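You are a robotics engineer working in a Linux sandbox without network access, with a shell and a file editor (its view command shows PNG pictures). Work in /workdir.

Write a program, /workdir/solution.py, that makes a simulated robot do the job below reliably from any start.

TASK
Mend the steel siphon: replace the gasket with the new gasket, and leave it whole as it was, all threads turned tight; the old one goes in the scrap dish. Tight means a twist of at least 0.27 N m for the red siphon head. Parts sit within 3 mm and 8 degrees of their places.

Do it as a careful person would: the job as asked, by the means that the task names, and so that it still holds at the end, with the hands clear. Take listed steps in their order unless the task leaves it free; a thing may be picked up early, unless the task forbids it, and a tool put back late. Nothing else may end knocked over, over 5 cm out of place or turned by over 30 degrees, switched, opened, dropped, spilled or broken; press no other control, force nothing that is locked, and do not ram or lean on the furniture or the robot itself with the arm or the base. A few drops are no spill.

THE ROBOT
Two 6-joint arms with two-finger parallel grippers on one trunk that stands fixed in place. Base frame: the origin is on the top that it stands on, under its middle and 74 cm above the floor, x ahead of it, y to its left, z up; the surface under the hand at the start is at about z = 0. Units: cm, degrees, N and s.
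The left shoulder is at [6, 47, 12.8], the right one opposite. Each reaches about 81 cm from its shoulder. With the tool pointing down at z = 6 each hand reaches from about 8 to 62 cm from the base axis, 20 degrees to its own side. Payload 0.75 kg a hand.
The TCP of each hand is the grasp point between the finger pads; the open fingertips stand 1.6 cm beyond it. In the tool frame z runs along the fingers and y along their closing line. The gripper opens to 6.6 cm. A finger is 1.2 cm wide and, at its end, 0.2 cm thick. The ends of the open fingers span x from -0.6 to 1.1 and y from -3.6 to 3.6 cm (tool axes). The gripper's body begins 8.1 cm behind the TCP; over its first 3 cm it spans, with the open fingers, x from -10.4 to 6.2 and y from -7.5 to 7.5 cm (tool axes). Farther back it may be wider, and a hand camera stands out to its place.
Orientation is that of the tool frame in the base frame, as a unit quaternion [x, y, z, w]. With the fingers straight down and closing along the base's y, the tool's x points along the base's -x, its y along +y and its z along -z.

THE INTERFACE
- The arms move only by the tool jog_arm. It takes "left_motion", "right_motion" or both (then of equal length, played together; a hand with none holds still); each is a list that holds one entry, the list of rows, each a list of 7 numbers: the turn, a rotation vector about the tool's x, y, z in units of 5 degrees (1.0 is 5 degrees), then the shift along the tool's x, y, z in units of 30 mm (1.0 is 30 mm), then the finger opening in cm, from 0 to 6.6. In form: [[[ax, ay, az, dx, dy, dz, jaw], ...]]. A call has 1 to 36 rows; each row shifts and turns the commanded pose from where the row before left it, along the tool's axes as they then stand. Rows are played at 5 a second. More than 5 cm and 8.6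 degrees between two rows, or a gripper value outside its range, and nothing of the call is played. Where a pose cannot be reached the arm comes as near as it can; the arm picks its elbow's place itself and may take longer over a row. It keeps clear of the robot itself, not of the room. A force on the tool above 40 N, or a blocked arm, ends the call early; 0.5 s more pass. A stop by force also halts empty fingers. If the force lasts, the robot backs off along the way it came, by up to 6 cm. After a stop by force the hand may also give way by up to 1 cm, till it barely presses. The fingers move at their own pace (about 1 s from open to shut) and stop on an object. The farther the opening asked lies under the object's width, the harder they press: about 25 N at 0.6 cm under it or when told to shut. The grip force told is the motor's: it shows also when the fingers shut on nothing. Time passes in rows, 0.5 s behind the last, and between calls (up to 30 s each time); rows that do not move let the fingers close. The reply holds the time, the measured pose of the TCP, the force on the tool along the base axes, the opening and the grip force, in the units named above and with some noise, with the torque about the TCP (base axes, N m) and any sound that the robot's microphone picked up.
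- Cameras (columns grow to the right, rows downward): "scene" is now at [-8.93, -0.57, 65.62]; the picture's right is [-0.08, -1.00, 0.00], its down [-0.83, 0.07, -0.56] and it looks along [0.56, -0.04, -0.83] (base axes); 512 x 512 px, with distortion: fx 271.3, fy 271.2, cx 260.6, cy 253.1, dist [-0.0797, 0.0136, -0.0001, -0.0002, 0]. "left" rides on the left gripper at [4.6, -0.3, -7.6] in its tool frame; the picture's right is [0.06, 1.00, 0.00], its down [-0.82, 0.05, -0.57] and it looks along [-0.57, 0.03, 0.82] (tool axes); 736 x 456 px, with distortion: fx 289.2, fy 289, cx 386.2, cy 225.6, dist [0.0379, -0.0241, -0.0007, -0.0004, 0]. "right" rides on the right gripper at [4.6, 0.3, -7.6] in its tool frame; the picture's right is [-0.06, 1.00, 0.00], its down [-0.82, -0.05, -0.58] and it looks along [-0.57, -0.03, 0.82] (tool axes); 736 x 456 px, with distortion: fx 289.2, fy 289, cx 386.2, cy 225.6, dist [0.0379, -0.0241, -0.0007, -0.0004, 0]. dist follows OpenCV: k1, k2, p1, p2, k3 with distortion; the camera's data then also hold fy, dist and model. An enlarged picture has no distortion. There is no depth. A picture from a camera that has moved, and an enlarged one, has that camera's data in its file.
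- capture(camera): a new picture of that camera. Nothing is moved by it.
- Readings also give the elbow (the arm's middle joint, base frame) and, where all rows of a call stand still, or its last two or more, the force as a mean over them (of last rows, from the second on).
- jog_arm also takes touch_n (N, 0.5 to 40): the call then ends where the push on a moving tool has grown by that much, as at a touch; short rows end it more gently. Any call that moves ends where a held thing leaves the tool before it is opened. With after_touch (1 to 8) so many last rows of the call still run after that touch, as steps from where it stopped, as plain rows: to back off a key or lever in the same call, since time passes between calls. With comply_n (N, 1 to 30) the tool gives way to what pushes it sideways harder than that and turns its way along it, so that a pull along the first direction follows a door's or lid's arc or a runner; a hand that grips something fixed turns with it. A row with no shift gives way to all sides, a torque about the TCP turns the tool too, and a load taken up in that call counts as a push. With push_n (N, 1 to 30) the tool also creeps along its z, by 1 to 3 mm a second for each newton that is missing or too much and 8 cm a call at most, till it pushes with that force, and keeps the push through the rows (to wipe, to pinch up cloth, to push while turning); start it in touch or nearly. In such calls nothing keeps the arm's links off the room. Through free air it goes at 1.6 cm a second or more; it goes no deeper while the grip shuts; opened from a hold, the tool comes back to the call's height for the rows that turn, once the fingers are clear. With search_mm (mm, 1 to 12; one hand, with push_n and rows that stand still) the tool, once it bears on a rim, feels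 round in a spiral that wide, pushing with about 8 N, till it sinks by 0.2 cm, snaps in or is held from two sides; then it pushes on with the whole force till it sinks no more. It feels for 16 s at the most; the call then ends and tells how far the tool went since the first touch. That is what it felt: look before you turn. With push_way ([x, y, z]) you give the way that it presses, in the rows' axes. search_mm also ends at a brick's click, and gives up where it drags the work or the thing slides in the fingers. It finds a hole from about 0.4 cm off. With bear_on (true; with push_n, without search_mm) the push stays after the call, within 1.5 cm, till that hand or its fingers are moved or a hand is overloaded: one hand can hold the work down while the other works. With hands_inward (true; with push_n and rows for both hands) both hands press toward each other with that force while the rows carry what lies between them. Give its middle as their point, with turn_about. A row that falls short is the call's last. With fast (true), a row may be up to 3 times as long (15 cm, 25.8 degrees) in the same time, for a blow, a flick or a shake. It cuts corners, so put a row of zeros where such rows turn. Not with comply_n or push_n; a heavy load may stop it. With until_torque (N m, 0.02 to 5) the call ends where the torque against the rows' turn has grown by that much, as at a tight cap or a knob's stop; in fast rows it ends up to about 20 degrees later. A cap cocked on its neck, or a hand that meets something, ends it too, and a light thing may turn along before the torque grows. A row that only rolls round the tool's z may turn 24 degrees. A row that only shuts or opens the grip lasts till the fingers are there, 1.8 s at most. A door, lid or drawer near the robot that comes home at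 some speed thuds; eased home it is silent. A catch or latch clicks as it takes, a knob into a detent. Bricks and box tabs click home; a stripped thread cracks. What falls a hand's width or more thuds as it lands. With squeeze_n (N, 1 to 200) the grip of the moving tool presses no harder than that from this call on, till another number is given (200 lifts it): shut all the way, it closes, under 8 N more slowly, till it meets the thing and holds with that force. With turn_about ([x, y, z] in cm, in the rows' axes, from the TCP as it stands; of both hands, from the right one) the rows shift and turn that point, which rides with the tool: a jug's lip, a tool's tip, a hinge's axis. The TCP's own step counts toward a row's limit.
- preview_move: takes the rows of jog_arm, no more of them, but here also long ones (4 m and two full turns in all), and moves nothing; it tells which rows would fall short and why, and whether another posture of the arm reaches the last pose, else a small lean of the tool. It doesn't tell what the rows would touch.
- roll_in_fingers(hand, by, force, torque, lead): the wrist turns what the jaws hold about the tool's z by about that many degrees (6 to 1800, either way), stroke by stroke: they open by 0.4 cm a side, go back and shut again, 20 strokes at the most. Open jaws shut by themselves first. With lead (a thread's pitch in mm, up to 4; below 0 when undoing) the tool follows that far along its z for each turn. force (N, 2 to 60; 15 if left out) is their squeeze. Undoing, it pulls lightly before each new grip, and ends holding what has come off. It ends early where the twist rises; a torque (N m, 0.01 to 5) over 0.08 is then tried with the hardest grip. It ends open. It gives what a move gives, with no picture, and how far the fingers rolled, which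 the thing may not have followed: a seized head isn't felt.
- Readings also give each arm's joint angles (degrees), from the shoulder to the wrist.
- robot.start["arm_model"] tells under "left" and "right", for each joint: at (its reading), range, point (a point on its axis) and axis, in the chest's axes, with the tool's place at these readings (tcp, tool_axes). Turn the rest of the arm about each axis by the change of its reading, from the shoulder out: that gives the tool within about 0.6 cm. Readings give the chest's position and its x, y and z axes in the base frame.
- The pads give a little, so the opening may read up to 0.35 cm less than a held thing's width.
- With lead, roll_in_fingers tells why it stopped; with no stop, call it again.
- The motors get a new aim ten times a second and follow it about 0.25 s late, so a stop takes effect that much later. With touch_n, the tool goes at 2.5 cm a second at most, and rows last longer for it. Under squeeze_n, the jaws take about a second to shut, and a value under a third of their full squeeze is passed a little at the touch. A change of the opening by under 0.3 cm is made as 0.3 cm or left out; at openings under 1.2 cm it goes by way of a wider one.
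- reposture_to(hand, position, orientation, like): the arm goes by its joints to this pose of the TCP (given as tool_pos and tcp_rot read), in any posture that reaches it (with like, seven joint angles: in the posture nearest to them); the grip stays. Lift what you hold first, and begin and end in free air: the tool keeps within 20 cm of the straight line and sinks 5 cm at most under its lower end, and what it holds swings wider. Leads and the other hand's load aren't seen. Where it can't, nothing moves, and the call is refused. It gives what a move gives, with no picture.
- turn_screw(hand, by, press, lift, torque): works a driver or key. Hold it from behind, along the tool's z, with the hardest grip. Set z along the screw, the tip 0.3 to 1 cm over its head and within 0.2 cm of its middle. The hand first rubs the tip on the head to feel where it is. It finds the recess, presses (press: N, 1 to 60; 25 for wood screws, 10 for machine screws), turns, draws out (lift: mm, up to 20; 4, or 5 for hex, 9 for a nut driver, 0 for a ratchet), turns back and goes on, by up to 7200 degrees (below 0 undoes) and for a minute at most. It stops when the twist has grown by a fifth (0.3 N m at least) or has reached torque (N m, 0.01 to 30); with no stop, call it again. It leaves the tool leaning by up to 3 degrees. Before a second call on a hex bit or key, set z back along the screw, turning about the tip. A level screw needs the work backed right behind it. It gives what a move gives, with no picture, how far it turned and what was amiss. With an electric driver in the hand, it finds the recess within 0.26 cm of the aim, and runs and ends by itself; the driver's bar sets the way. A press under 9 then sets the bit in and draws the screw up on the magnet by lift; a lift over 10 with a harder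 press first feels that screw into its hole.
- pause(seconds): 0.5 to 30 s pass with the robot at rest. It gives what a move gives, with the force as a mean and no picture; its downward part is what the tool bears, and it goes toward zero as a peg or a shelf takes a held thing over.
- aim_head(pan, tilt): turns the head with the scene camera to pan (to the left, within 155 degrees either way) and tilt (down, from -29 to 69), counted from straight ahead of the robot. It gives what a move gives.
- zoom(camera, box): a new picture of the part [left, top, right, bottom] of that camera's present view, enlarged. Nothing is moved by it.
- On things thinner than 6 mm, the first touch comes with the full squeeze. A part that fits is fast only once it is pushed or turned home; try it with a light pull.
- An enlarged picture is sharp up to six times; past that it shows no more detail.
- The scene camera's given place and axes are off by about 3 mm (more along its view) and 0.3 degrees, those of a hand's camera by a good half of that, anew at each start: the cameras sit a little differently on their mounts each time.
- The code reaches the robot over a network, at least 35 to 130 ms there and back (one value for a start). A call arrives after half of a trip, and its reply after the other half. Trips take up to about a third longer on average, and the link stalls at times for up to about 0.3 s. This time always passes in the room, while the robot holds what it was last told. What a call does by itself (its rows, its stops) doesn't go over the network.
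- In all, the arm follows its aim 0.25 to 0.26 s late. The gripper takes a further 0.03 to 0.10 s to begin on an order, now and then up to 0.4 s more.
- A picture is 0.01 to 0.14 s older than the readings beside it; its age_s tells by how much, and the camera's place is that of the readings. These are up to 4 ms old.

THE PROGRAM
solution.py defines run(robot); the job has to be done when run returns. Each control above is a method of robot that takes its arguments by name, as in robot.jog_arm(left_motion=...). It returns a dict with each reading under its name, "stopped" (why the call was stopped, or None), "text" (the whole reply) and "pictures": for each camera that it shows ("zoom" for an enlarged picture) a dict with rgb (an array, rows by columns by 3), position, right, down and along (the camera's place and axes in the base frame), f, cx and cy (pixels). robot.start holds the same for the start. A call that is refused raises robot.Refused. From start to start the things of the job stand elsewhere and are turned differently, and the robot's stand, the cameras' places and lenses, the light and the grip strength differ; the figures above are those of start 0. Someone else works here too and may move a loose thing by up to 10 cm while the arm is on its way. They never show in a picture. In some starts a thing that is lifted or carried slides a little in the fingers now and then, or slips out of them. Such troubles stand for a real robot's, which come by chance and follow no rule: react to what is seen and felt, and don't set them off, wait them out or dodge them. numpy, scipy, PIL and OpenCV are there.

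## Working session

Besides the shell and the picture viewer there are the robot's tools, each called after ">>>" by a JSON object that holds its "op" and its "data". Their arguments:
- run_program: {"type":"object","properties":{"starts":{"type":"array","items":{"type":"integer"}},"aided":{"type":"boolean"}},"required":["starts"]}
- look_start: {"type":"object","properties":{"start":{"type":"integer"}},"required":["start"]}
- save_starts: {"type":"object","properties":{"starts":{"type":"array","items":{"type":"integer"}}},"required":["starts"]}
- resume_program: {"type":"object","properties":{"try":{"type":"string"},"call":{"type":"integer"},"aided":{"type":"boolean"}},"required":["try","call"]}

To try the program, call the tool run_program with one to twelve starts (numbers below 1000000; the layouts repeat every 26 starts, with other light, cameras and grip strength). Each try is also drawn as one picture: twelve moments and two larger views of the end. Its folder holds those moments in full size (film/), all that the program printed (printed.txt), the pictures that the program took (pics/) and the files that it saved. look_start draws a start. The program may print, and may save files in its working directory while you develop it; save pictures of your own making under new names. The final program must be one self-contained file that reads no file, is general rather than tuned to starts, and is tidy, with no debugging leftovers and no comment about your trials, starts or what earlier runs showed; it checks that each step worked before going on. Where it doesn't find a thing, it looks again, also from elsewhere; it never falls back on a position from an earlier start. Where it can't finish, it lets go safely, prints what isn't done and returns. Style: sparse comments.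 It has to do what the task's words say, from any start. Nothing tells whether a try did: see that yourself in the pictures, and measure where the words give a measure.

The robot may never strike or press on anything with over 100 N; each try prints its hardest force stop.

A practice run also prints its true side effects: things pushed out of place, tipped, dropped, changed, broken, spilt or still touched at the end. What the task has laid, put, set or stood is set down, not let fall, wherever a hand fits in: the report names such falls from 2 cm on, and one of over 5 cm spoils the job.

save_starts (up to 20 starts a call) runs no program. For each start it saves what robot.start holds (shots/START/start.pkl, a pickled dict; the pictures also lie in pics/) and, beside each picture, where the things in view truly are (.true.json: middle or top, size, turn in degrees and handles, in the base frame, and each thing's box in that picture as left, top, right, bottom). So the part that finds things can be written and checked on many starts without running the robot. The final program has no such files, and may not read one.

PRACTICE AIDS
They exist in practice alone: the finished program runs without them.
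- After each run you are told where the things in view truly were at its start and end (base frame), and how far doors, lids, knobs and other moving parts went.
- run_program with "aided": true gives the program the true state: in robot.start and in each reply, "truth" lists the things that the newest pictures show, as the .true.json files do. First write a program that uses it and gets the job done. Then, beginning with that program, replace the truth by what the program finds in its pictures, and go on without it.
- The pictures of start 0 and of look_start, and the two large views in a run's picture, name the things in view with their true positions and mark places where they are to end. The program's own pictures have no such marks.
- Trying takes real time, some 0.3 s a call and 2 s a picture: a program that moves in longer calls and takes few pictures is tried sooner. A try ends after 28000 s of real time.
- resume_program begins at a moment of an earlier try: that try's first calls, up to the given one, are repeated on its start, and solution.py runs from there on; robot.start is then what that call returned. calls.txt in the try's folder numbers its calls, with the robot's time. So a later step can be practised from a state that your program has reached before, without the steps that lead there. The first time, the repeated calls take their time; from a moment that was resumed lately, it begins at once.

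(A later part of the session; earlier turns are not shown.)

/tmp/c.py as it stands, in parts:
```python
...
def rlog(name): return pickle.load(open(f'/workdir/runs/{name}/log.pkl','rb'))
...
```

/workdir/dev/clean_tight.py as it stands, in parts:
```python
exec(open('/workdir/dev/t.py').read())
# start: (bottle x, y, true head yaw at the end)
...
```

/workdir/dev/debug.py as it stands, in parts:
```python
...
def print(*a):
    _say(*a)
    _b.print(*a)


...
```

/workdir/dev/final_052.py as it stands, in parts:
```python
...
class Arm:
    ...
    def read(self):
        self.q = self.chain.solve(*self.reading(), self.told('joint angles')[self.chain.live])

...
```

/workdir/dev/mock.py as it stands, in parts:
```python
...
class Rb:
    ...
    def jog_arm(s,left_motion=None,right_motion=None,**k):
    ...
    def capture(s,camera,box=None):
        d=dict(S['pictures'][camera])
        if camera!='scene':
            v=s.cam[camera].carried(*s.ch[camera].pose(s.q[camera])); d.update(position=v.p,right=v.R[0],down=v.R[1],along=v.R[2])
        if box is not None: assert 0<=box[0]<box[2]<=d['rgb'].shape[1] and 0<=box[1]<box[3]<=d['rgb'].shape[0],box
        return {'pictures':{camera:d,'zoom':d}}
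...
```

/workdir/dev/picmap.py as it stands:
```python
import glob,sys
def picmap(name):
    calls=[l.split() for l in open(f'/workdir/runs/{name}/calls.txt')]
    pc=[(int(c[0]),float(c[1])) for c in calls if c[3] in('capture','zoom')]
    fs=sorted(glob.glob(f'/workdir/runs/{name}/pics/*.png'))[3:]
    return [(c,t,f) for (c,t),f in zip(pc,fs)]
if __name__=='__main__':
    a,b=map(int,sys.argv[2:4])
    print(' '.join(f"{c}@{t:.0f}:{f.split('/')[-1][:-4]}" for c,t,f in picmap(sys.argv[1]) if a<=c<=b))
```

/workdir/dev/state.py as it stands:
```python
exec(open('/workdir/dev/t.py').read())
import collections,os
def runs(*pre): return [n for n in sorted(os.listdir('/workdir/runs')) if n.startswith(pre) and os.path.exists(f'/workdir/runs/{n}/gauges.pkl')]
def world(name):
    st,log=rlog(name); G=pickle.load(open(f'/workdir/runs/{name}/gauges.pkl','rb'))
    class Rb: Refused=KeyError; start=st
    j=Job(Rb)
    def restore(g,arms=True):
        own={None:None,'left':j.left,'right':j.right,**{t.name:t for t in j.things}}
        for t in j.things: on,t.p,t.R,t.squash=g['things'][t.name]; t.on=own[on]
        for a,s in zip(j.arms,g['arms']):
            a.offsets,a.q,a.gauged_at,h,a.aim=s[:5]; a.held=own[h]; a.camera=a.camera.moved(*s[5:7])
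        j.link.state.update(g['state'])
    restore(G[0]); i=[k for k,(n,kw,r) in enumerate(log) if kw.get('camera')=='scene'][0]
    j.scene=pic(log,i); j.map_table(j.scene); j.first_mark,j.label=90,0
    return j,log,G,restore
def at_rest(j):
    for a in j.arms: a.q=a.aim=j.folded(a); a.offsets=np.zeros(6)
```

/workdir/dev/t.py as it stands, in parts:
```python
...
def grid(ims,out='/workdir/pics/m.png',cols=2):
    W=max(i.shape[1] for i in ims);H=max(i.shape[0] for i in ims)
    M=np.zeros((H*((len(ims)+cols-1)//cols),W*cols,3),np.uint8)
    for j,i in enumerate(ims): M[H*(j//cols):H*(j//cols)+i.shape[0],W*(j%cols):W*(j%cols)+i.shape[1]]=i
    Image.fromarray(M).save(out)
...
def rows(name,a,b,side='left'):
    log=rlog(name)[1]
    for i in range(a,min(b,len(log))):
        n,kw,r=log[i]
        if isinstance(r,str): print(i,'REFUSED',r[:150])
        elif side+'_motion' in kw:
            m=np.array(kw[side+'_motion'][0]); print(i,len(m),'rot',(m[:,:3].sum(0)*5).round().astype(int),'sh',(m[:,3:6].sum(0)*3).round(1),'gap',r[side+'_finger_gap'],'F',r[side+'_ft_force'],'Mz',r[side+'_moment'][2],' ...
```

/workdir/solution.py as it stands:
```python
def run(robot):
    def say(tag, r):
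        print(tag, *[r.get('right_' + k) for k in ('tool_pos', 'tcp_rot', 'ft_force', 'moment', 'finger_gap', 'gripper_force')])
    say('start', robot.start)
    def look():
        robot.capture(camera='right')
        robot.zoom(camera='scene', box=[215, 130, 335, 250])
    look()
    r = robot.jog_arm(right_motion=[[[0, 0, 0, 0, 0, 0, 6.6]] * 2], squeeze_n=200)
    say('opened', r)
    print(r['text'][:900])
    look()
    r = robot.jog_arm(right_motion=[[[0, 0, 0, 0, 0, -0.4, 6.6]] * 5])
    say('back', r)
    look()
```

>>> {"op": "resume_program", "data": {"try": "053_start175", "call": 397}}

```text
start 175: the program ran to its end; ended at 547 s after 8 calls; force stops 0; side effects: soda spring on the floor; picture: runs/054_start175/film.png
truly, at the start (base frame, cm): new gasket middle [21.7, 18.1, 0.8], turned -74.0 degrees; red siphon head middle [30.6, 4.5, 21.1], turned -90.0 degrees; scrap dish top [15.9, -10.8, 0.4], turned -81.0 degrees; tube stand middle [35.6, 25.0, 3.8], turned -90.0 degrees; steel siphon bottle middle [30.6, 5.0, 9.3], turned -90.0 degrees
truly, at the end (base frame, cm): new gasket middle [30.6, 4.7, 18.6], turned 91.0 degrees; white dip tube middle [30.6, 4.8, 12.8], turned -89.0 degrees; brass valve middle [34.6, -12.7, 0.9], turned 168.0 degrees; red siphon head middle [5.6, 17.5, 3.8], turned -91.0 degrees; gasket middle [14.3, 4.3, 0.8], turned -105.0 degrees; scrap dish top [15.9, -10.8, 0.4], turned -81.0 degrees; steel siphon bottle middle [30.5, 4.7, 9.3], turned -91.0 degrees; scrap dish middle [15.9, -10.8, 1.3], turned -81.0 degrees; tube stand middle [35.6, 25.0, 3.8], turned -90.0 degrees; leaflet middle [59.2, 43.4, 13.3], turned -92.0 degrees
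start [29.74, 4.53, 20.12] [0.573, 0.543, 0.412, -0.455] [0.7, -0.4, 2.4] [-0.1, -0.05, 0.01] 3.44 32.7
opened [29.69, 4.52, 19.99] [0.573, 0.544, 0.41, -0.455] [0.1, 0.2, 1.8] [0.01, 0.05, 0.09] 6.55 0.0
clock: 545.1
left_tool_pos: [31.56, 46.76, 33.93]
left_tcp_rot: [-0.037, 0.999, 0.001, 0.032]
left_ft_force: [1.5, -0.3, 0.8]
left_mean force: [1.68, -0.19, 0.55]
left_moment: [-0.05, 0.03, -0.01]
left_finger_gap: 6.59
left_gripper_force: 0.0
left_joint angles: [0.8, -18.2, 0.0, 87.3, -0.4, 107.3, 4.9]
left_elbow: [2.31, 47.02, 43.18]
right_tool_pos: [29.69, 4.52, 19.99]
right_tcp_rot: [0.573, 0.544, 0.41, -0.455]
right_ft_force: [0.1, 0.2, 1.8]
right_mean force: [-0.7, -1.55, 1.57]
right_moment: [0.01, 0.05, 0.09]
right_finger_gap: 6.55
right_gripper_force: 0.0
right_joint angles: [53.1, 16.5, 0.0, 103.3, -74.9, -38.5, -115.7]
right_elbow: [14.5, -35.62, 39.89]
right joints allow a turn about the tool's z of: [290.0, -60.0]
chest position: [-0.01, -0.0, 12.8]
chest axes: [[1.0, 0.0, 0.0], [0.0, 1.0, 0.0], [0.0, 0.0, 1.0]]
head pan, tilt: [7.9, 59.9]
back [29.84, -0.82, 20.7] [0.574, 0.547, 0.406, -0.455] [4.1, 5.9, -2.6] [-0.03, -0.11, -0.09] 6.55 0.1
```

```bash
cd /workdir; cp solution.py dev/probe_175.py; cp dev/final_052.py solution.py; cat > /tmp/m.py <<'EOF'
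exec(open('/workdir/dev/t.py').read())
F=sorted(glob.glob('/workdir/runs/054_start175/pics/*.png'))[-6:]; print(F)
ims=[]
for f in F:
    im=np.array(Image.open(f).convert('RGB'))
    h=400; im=cv2.resize(im,(int(im.shape[1]*h/im.shape[0]),h)); cv2.putText(im,f.split('/')[-1],(4,14),0,0.45,(0,255,255),1); ims.append(im)
grid(ims,cols=2)
EOF
python3 /tmp/m.py
```

```text
['/workdir/runs/054_start175/pics/443_right.png', '/workdir/runs/054_start175/pics/444_zoom.png', '/workdir/runs/054_start175/pics/446_right.png', '/workdir/runs/054_start175/pics/447_zoom.png', '/workdir/runs/054_start175/pics/449_right.png', '/workdir/runs/054_start175/pics/450_zoom.png']
```

View /workdir/pics/m.png

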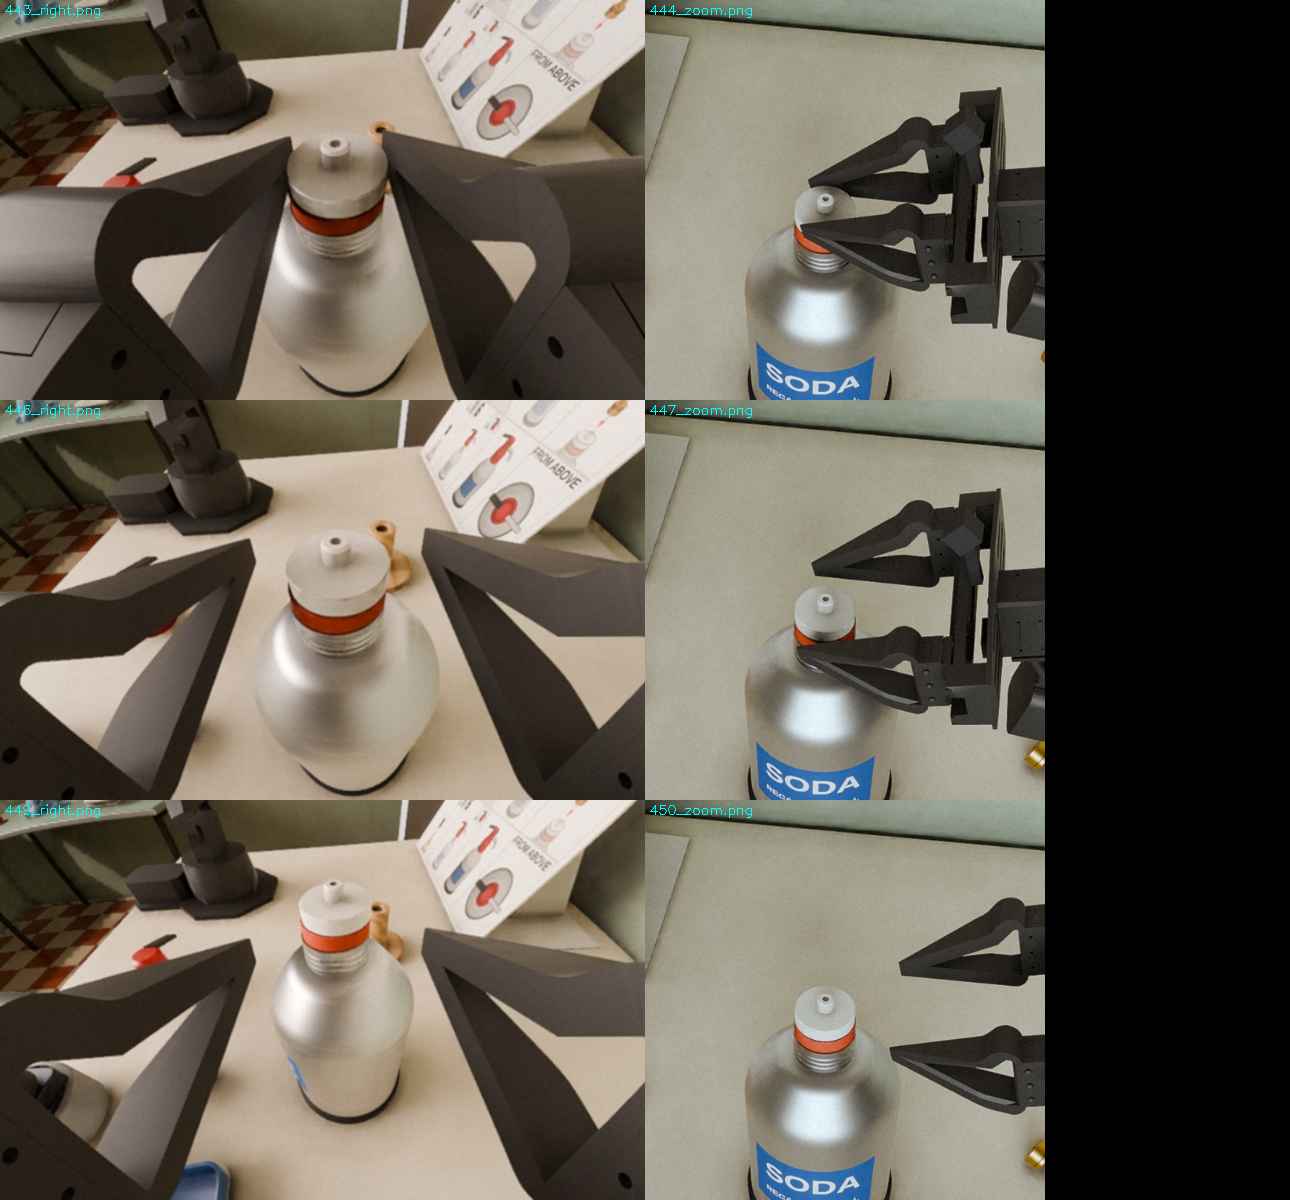

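```bash
cd /workdir; export OMP_NUM_THREADS=1; cat runs/046_start133/printed.txt runs/047_start133/printed.txt 2>/dev/null; cat > /tmp/s.py <<'EOF'
exec(open('/workdir/dev/state.py').read())
for name in runs('051','050'):
    log=rlog(name)[1]
    idx=[i for i,(n,kw,r) in enumerate(log) if 'right_motion' in kw and kw['right_motion'][0][0][6]==6.6 and i>0 and 'right_motion' in log[i-1][1] and log[i-1][1]['right_motion'][0][0][6]==0]
    i=idx[0]; out=[]
    for k in range(i-7,i+1):
        r=log[k][2]; out.append(f"{r['right_tool_pos'][2]:.2f}/{r['right_ft_force'][2]:.0f}")
    print(name[:3],name[9:],' '.join(out),'gap',log[i-7][2]['right_finger_gap'],log[i-1][2]['right_finger_gap'],'grip',log[i-1][2]['right_gripper_force'],[t for k in range(i-8,i+2) for t in log[k][2]['text'].split('\n') if 'sound' in t or 'heard' in t])
EOF
python3 /tmp/s.py
```

```text
While putting the dip tube back: the dip tube slipped out of the right hand.
While putting the dip tube back: the dip tube is neither in the hand nor in the bottle.
While putting the dip tube back: the dip tube is neither in the hand nor in the bottle.
While putting the dip tube back: the dip tube is neither in the hand nor in the bottle.
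While putting the dip tube back: the dip tube is neither in the hand nor in the bottle.
While putting the dip tube back: the dip tube is neither in the hand nor in the bottle.
Not done: putting the dip tube back, putting the head on, tightening the head, putting the old gasket in the dish.
050 121 20.19/2 19.88/3 19.86/4 19.84/5 19.69/5 19.52/4 19.52/2 19.51/2 gap 3.42 3.42 grip 31.6 []
050 142 21.08/4 20.89/3 20.69/3 20.50/4 20.50/6 20.49/7 20.50/3 20.42/2 gap 3.4 3.4 grip 33.3 []
050 143 20.48/1 20.34/3 20.15/2 20.00/4 19.98/4 19.97/3 19.96/3 20.07/2 gap 3.42 3.42 grip 32.1 []
050 144 20.36/3 20.10/3 20.08/4 19.82/4 19.72/4 19.71/4 19.70/1 19.76/3 gap 3.44 3.44 grip 33.2 []
050 145 21.37/2 21.28/2 21.18/2 20.84/3 20.80/5 20.80/5 20.81/2 20.79/1 gap 3.39 3.39 grip 32.6 []
050 146 20.20/3 19.86/3 19.69/4 19.59/3 19.59/4 19.60/4 19.59/2 19.57/3 gap 3.46 3.46 grip 33.2 []
050 147 20.11/2 19.93/3 19.60/2 19.47/4 19.35/3 19.35/4 19.34/2 19.35/3 gap 3.41 3.41 grip 32.1 []
050 148 21.09/3 21.00/3 20.96/5 20.61/5 20.60/5 20.59/6 20.59/3 20.57/-1 gap 3.43 3.43 grip 24.2 []
050 149 21.03/6 20.89/7 20.72/8 20.49/6 20.35/7 20.34/7 20.34/1 20.25/1 gap 3.5 3.5 grip 32.6 []
050 150 21.54/3 21.35/2 21.13/2 20.97/2 20.95/4 20.95/4 20.94/3 20.97/0 gap 3.43 3.43 grip 24.6 []
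050 151 20.66/3 20.46/4 20.43/4 20.32/4 20.19/4 20.18/6 20.18/3 20.10/2 gap 3.44 3.44 grip 32.9 []
050 152 21.05/4 20.74/2 20.66/4 20.40/3 20.40/5 20.39/6 20.39/3 20.38/2 gap 3.46 3.46 grip 29.1 []
051 142 20.98/4 20.79/4 20.63/2 20.45/4 20.43/4 20.42/6 20.42/5 20.35/3 gap 3.4 3.4 grip 32.8 []
051 145 21.23/3 21.06/2 20.86/3 20.73/3 20.74/6 20.74/6 20.74/2 20.79/1 gap 3.41 3.41 grip 33.2 []
051 148 21.11/4 20.88/4 20.75/5 20.52/4 20.51/5 20.52/6 20.52/4 20.45/2 gap 3.43 3.43 grip 24.3 []
051 149 21.17/5 21.14/4 20.95/5 20.63/4 20.56/4 20.44/5 20.42/3 20.36/2 gap 3.49 3.49 grip 32.9 []
051 152 20.80/2 20.68/3 20.42/4 20.22/2 20.22/4 20.22/5 20.20/2 20.26/3 gap 3.43 3.43 grip 27.8 []
051 153 21.40/5 21.21/5 20.89/5 20.65/5 20.48/5 20.47/6 20.45/4 20.38/3 gap 3.44 3.44 grip 25.2 []
051 154 23.33/12 23.29/12 23.24/12 23.20/13 23.18/14 23.14/14 23.14/3 23.16/1 gap 3.42 3.42 grip 33.0 []
051 155 20.43/5 20.22/4 20.09/5 19.89/4 19.64/6 19.62/6 19.62/3 19.51/1 gap 3.42 3.42 grip 33.3 []
051 156 20.43/3 20.28/4 20.18/4 19.97/5 19.69/4 19.69/5 19.68/2 19.70/-1 gap 3.44 3.44 grip 26.1 []
051 157 19.57/3 19.35/2 19.18/2 19.03/3 19.03/5 19.03/4 19.02/3 19.10/1 gap 3.48 3.47 grip 27.4 []
051 158 21.21/3 21.01/3 20.71/3 20.64/4 20.56/5 20.55/4 20.55/4 20.42/1 gap 3.4 3.4 grip 23.9 []
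051 159 20.40/4 20.32/3 20.18/4 20.14/4 20.11/5 20.10/6 20.09/3 20.06/3 gap 3.43 3.43 grip 31.7 []
```

```bash
cd /workdir; export OMP_NUM_THREADS=1; cat > /tmp/s.py <<'EOF'
exec(open('/workdir/dev/state.py').read())
for name in runs('037','039','043','050','051'):
    log=rlog(name)[1]
    idx=[i for i,(n,kw,r) in enumerate(log) if 'right_motion' in kw and kw['right_motion'][0][0][6]==6.6 and i>0 and 'right_motion' in log[i-1][1] and log[i-1][1]['right_motion'][0][0][6]==0]
    if not idx: continue
    i=idx[0]
    k=max(k for k in range(i) if 'right_motion' in log[k][1] and np.array(log[k][1]['right_motion'][0])[:,3:6].sum(0).__abs__().max()*3>8)
    F=np.array([log[m][2]['right_ft_force'] for m in range(k,i)]); z=[log[m][2]['right_tool_pos'][2] for m in range(k-1,i+1)]
    print(name[:3],name[9:],f'drop {z[0]-z[1]:.1f} then {z[1]-z[-2]:.1f} n{i-k} Fz {F[0,2]:.0f}..{F[:,2].max():.0f}',end=' | ' if int(name[9:])%2 else '\n')
print(); rows('051_start154',386,400,'right')
EOF
python3 /tmp/s.py; python3 dev/picmap.py 047_start133 340 460; grep reposture runs/047_start133/calls.txt | tr '\n' ';'; sed -n 372,400p runs/047_start133/calls.txt | tr '\n' ';'
```

```text
037 65 drop 11.6 then 1.2 n9 Fz 4..5 | 037 72 drop 11.4 then 0.6 n7 Fz 3..4
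037 74 drop 11.7 then 1.2 n10 Fz 3..6
037 75 drop 11.6 then 1.3 n8 Fz 5..5 | 037 76 drop 11.5 then 0.9 n9 Fz 3..6
037 77 drop 11.4 then 0.3 n8 Fz 2..7 | 037 78 drop 11.4 then 1.5 n9 Fz 5..6
037 79 drop 11.6 then 1.0 n9 Fz 3..4 | 037 80 drop 11.3 then 1.5 n12 Fz 3..6
037 81 drop 10.6 then 1.1 n8 Fz 5..5 | 037 83 drop 11.4 then 1.6 n12 Fz 5..6 | 039 82 drop 11.4 then 1.2 n10 Fz 4..6
039 84 drop 11.5 then 1.1 n9 Fz 4..5
039 85 drop 11.9 then 0.7 n7 Fz 2..4 | 039 86 drop 11.5 then 0.9 n9 Fz 3..6
039 87 drop 11.5 then 0.7 n8 Fz 3..5 | 039 88 drop 11.3 then 1.3 n9 Fz 4..5
039 89 drop 11.8 then 0.8 n8 Fz 2..4 | 039 90 drop 11.0 then 1.2 n10 Fz 4..7
039 91 drop 11.6 then 1.1 n9 Fz 3..5 | 039 92 drop 11.4 then 0.7 n8 Fz 3..6
039 93 drop 11.4 then 0.9 n8 Fz 4..4 | 039 94 drop 11.5 then 0.7 n8 Fz 3..5
043 102 drop 11.4 then 1.1 n8 Fz 4..5
043 107 drop 11.0 then 0.6 n7 Fz 2..4 | 043 108 drop 11.5 then 1.1 n9 Fz 4..6
043 109 drop 11.5 then 1.3 n10 Fz 3..4 | 043 110 drop 11.7 then 1.0 n9 Fz 2..5
043 111 drop 11.6 then 1.1 n9 Fz 3..4 | 043 112 drop 11.3 then 1.2 n10 Fz 3..5
043 113 drop 11.5 then 1.4 n11 Fz 3..4 | 043 114 drop 11.6 then 1.0 n9 Fz 3..5
043 115 drop 11.4 then 1.1 n9 Fz 3..6 | 043 116 drop 11.1 then 1.1 n9 Fz 5..6
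043 117 drop 11.8 then 0.8 n8 Fz 3..5 | 050 121 drop 11.5 then 0.8 n8 Fz 2..5 | 050 142 drop 11.2 then 1.2 n10 Fz 4..7
050 143 drop 11.6 then 0.9 n8 Fz 2..4 | 050 144 drop 11.4 then 0.8 n8 Fz 3..4
050 145 drop 11.3 then 1.0 n9 Fz 3..5 | 050 146 drop 11.3 then 0.7 n8 Fz 2..4
050 147 drop 11.7 then 0.8 n7 Fz 2..4 | 050 148 drop 11.1 then 1.3 n10 Fz 5..6
050 149 drop 10.8 then 1.5 n12 Fz 4..8 | 050 150 drop 10.9 then 1.0 n8 Fz 4..4
050 151 drop 11.1 then 1.3 n10 Fz 3..6 | 050 152 drop 11.5 then 1.1 n9 Fz 2..6
051 142 drop 11.2 then 0.9 n9 Fz 3..6
051 145 drop 11.4 then 0.9 n9 Fz 3..6 | 051 148 drop 11.3 then 1.2 n10 Fz 4..6
051 149 drop 11.1 then 1.3 n10 Fz 2..5 | 051 152 drop 11.6 then 0.9 n8 Fz 2..5
051 153 drop 11.5 then 1.2 n10 Fz 3..6 | 051 154 drop 9.3 then 0.2 n7 Fz 12..14
051 155 drop 11.2 then 1.2 n9 Fz 5..6 | 051 156 drop 11.6 then 1.1 n9 Fz 3..5
051 157 drop 11.5 then 1.9 n14 Fz 3..5 | 051 158 drop 11.7 then 1.2 n9 Fz 4..5
051 159 drop 10.7 then 0.9 n9 Fz 5..6 | 
386 32 rot [ 0  0 -1] sh [ 0.6 -0.1 -0.1] gap 3.42 F [-1.9, -3.8, -2.3] Mz 0.16 p [20.58, 9.78, 34.61] 
387 3 rot [0 0 0] sh [-1.1 -0.   0.3] gap 3.42 F [0.4, 0.7, 3.1] Mz 0.11 p [20.53, 9.81, 34.14] 
388 6 rot [0 0 0] sh [-1.3  0.   0.4] gap 3.42 F [-0.6, 0.3, 2.5] Mz 0.12 p [20.53, 9.78, 32.67] 
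389 18 rot [0 0 0] sh [-11.    0.4   3.1] gap 3.42 F [-0.2, -1.9, 11.7] Mz -0.11 p [20.48, 9.88, 23.33] 
390 1 rot [0 0 0] sh [-0.2  0.   0.1] gap 3.42 F [0.9, 0.3, 11.6] Mz -0.08 p [20.47, 9.86, 23.29] 
391 1 rot [0 0 0] sh [-0.2  0.   0.1] gap 3.42 F [-0.8, -2.1, 12.5] Mz -0.12 p [20.49, 9.88, 23.24] 
392 1 rot [0 0 0] sh [-0.2  0.   0.1] gap 3.42 F [-0.5, -0.5, 13.1] Mz -0.07 p [20.49, 9.87, 23.2] 
393 1 rot [0 0 0] sh [-0.2  0.   0.1] gap 3.42 F [-0.1, -2.1, 13.5] Mz -0.09 p [20.46, 9.89, 23.18] 
394 1 rot [0 0 0] sh [-0.2  0.   0.1] gap 3.42 F [-0.5, -3.1, 14.2] Mz -0.13 p [20.46, 9.89, 23.14] 
395 1 rot [0 3 0] sh [ 2.8 -0.3 -0.5] gap 3.42 F [-1.3, -4.8, 2.9] Mz 0.0 p [20.47, 9.91, 23.14] 
396 2 rot [0 0 0] sh [0. 0. 0.] gap 6.6 F [-0.2, 0.3, 1.0] Mz -0.1 p [20.47, 9.91, 23.16] 
397 5 rot [ 0  1 -1] sh [ 1.  -0.  -6.5] gap 6.6 F [2.5, 8.0, -0.5] Mz -0.14 p [21.47, 4.3, 24.33] 
399 5 rot [ 0  0 -1] sh [ 7.2 -0.  -1.4] gap 6.6 F [0.8, 0.3, -4.1] Mz -0.05 p [21.53, 4.12, 31.12] 
340@469:378_zoom 354@492:392_scene 355@493:393_zoom 360@496:398_scene 361@497:399_zoom 366@501:404_scene 367@502:405_zoom 372@505:410_scene 373@506:411_zoom 378@509:416_scene 379@510:417_zoom
1 0.8 s reposture_to;3 1.6 s reposture_to;192 284.2 s reposture_to;343 475.0 s reposture_to;347 479.7 s reposture_to;350 486.7 s reposture_to;357 494.9 s reposture_to;359 496.4 s reposture_to;363 499.1 s reposture_to;365 500.7 s reposture_to;369 503.6 s reposture_to;371 505.1 s reposture_to;375 507.8 s reposture_to;377 509.4 s reposture_to;381 512.1 s reposture_to;383 513.7 s reposture_to;372 505.2 s capture;373 506.1 s zoom;374 507.1 s jog_arm;375 507.8 s reposture_to;376 508.6 s jog_arm;377 509.4 s reposture_to;378 509.4 s capture;379 510.4 s zoom;380 511.4 s jog_arm;381 512.1 s reposture_to;382 512.9 s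 jog_arm;383 513.7 s reposture_to;
```

```bash
cd /workdir; export OMP_NUM_THREADS=1; python3 dev/picmap.py 047_start133 300 345; sed -n 322,343p runs/047_start133/calls.txt | tr '\n' ';'; cat > /tmp/m.py <<'EOF'
exec(open('/workdir/dev/t.py').read())
sys.path.insert(0,'/workdir/dev'); from picmap import picmap
F=[f for c,t,f in picmap('047_start133') if 320<=c<=355]
ims=[]
for f in F[-6:]:
    im=np.array(Image.open(f).convert('RGB'))
    h=400; im=cv2.resize(im,(int(im.shape[1]*h/im.shape[0]),h)); cv2.putText(im,f.split('/')[-1],(4,14),0,0.45,(0,255,255),1); ims.append(im)
grid(ims,cols=2)
EOF
python3 /tmp/m.py
```

```text
303@425:340_left 304@425:341_zoom 321@447:358_left 334@462:372_left 335@462:373_zoom 339@468:377_scene 340@469:378_zoom
322 449.1 s jog_arm;323 450.4 s jog_arm;324 451.2 s jog_arm;325 451.9 s jog_arm;326 452.7 s jog_arm;327 453.9 s jog_arm;328 454.8 s jog_arm;329 455.8 s jog_arm;330 456.7 s jog_arm;331 457.7 s jog_arm;332 458.8 s jog_arm;333 461.4 s jog_arm;334 461.5 s capture;335 461.6 s zoom;336 464.1 s jog_arm;337 467.3 s jog_arm;338 468.0 s jog_arm;339 468.1 s capture;340 469.3 s zoom;341 473.5 s jog_arm;342 474.3 s jog_arm;343 475.0 s reposture_to;
```

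View /workdir/pics/m.png

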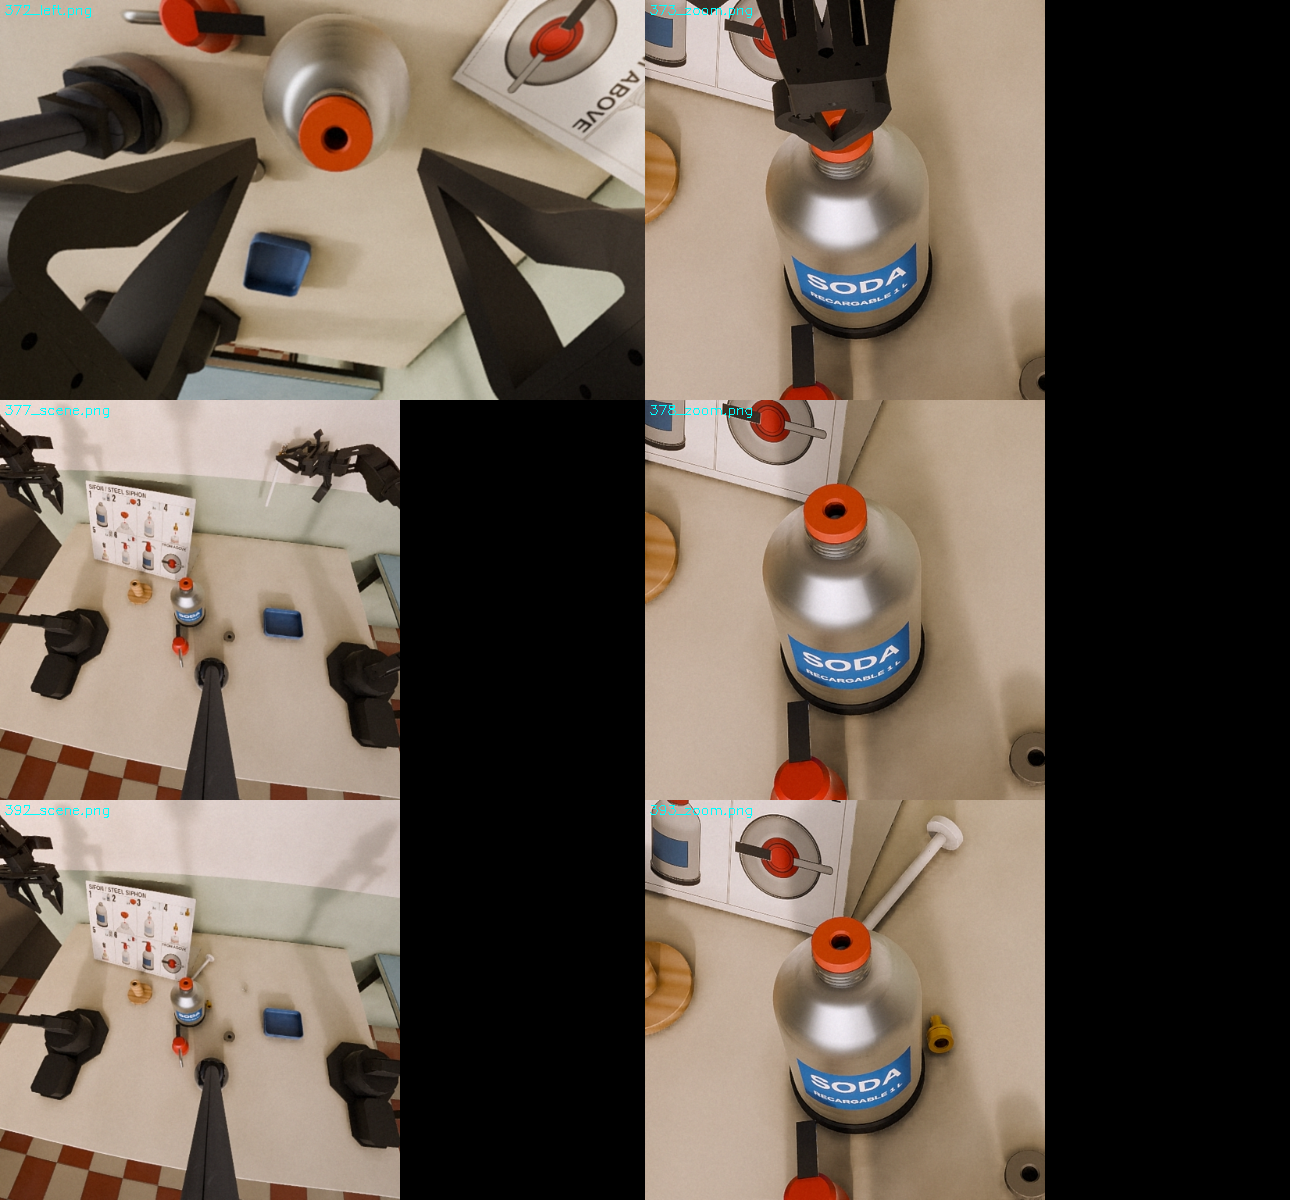

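```bash
cd /workdir; cat > dev/probe2.py <<'EOF'
import numpy as np
from scipy.spatial.transform import Rotation


def run(robot):
    S = dict(robot.start)
    R = Rotation.from_quat(S['right_tcp_rot']).as_matrix()

    def brass():
        im = robot.capture(camera='right')['pictures']['right']['rgb'].astype(int)[40:230, 330:440]
        return int(((im[..., 0] > 1.25 * im[..., 1] * 0.9) & (im[..., 1] > 2.2 * im[..., 2]) & (im[..., 1] > 0.5 * im[..., 0]) & (im[..., 0] > 50)).sum())

    def move(d, n=1, jaw=0.0):
        r = robot.jog_arm(right_motion=[[[0, 0, 0, *map(float, np.array(d, float) @ R / 3 / n), jaw]] * n])
        return f"{np.round(r['right_tool_pos'], 2).tolist()} F{r['right_ft_force']} g{r['right_finger_gap']} " + ' '.join(t for t in r['text'].split('\n') if ':' not in t or 'sound' in t or 'hear' in t)

    print('start', S['right_tool_pos'], S['right_ft_force'], brass())
    for k in range(4):
        print(k, move([0, 0, -0.2]), brass())
    print('eased', move([0, 0, 0.5]), brass())
    for cycle in range(6):
        if brass() < 150:
            return
        move([0, 0, 1.3], 3)
        for k in range(9):
            t = move([0, 0, -0.2])
        print('cycle', cycle, t, brass())
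        move([0, 0, 0.5])
EOF
cp dev/probe2.py solution.py
```

```text
(no output)
```

>>> {"op": "resume_program", "data": {"try": "053_start175", "call": 392}}

```text
start 175: the program ran to its end; ended at 599 s after 89 calls; force stops 0; side effects: soda tube is still touched; picture: runs/055_start175/film.png
truly, at the start (base frame, cm): new gasket middle [21.7, 18.1, 0.8], turned -74.0 degrees; red siphon head middle [30.6, 4.5, 21.1], turned -90.0 degrees; scrap dish top [15.9, -10.8, 0.4], turned -81.0 degrees; tube stand middle [35.6, 25.0, 3.8], turned -90.0 degrees; steel siphon bottle middle [30.6, 5.0, 9.3], turned -90.0 degrees
truly, at the end (base frame, cm): new gasket middle [30.5, 4.6, 18.6], turned 89.0 degrees; white dip tube middle [30.4, 4.6, 12.8], turned -88.0 degrees; brass valve middle [30.7, 4.5, 22.0], turned -89.0 degrees; valve spring middle [30.6, 4.5, 22.8], turned -85.0 degrees; red siphon head middle [5.6, 17.5, 3.8], turned -91.0 degrees; gasket middle [14.3, 4.3, 0.8], turned -105.0 degrees; scrap dish top [15.9, -10.8, 0.4], turned -81.0 degrees; steel siphon bottle middle [30.5, 4.6, 9.3], turned -91.0 degrees; tube stand middle [35.6, 25.0, 3.8], turned -90.0 degrees; scrap dish middle [15.9, -10.8, 1.3], turned -81.0 degrees; leaflet middle [59.2, 43.4, 13.3], turned -92.0 degrees
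start [29.69, 4.53, 20.45] [0.5, 1.1, 3.1] 3805
0 [29.66, 4.47, 20.19] F[-0.3, 0.7, 3.1] g3.48  3714
1 [29.69, 4.49, 20.17] F[-0.6, -0.4, 4.3] g3.48  3708
2 [29.68, 4.5, 20.17] F[-1.3, -1.2, 4.1] g3.48  3684
3 [29.65, 4.51, 20.15] F[-0.7, -1.2, 5.3] g3.48  3858
eased [29.66, 4.51, 20.16] F[0.3, 2.4, 3.1] g3.44  3952
cycle 0 [29.65, 4.44, 20.16] F[0.9, 2.5, 4.8] g3.44  3886
cycle 1 [29.69, 4.45, 20.14] F[0.7, 0.6, 5.0] g3.44  3881
cycle 2 [29.69, 4.43, 20.15] F[1.2, -0.6, 4.6] g3.44  3895
cycle 3 [29.67, 4.45, 20.14] F[-0.1, -1.0, 5.4] g3.44  3844
cycle 4 [29.64, 4.4, 20.12] F[-1.1, -1.3, 4.4] g3.44  3920
cycle 5 [29.68, 4.4, 20.14] F[0.0, -0.5, 4.9] g3.44  3887
```

```bash
cd /workdir; cp dev/final_052.py solution.py; cat > /tmp/m.py <<'EOF'
exec(open('/workdir/dev/t.py').read())
F=sorted(glob.glob('/workdir/runs/055_start175/pics/*_right.png')); F=[f for f in F if int(f.split('/')[-1][:3])>425]; print(len(F))
F=['/workdir/runs/053_start175/pics/423_right.png']+F[:6]+F[-1:]
ims=[]
for f in F:
    im=np.array(Image.open(f).convert('RGB'))[20:330,270:500]
    h=520; im=cv2.resize(im,(int(im.shape[1]*h/im.shape[0]),h),interpolation=cv2.INTER_CUBIC); cv2.putText(im,f.split('/')[-1],(4,14),0,0.45,(0,255,255),1); ims.append(im)
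grid(ims,cols=4)
EOF
python3 /tmp/m.py
```

```text
18
```

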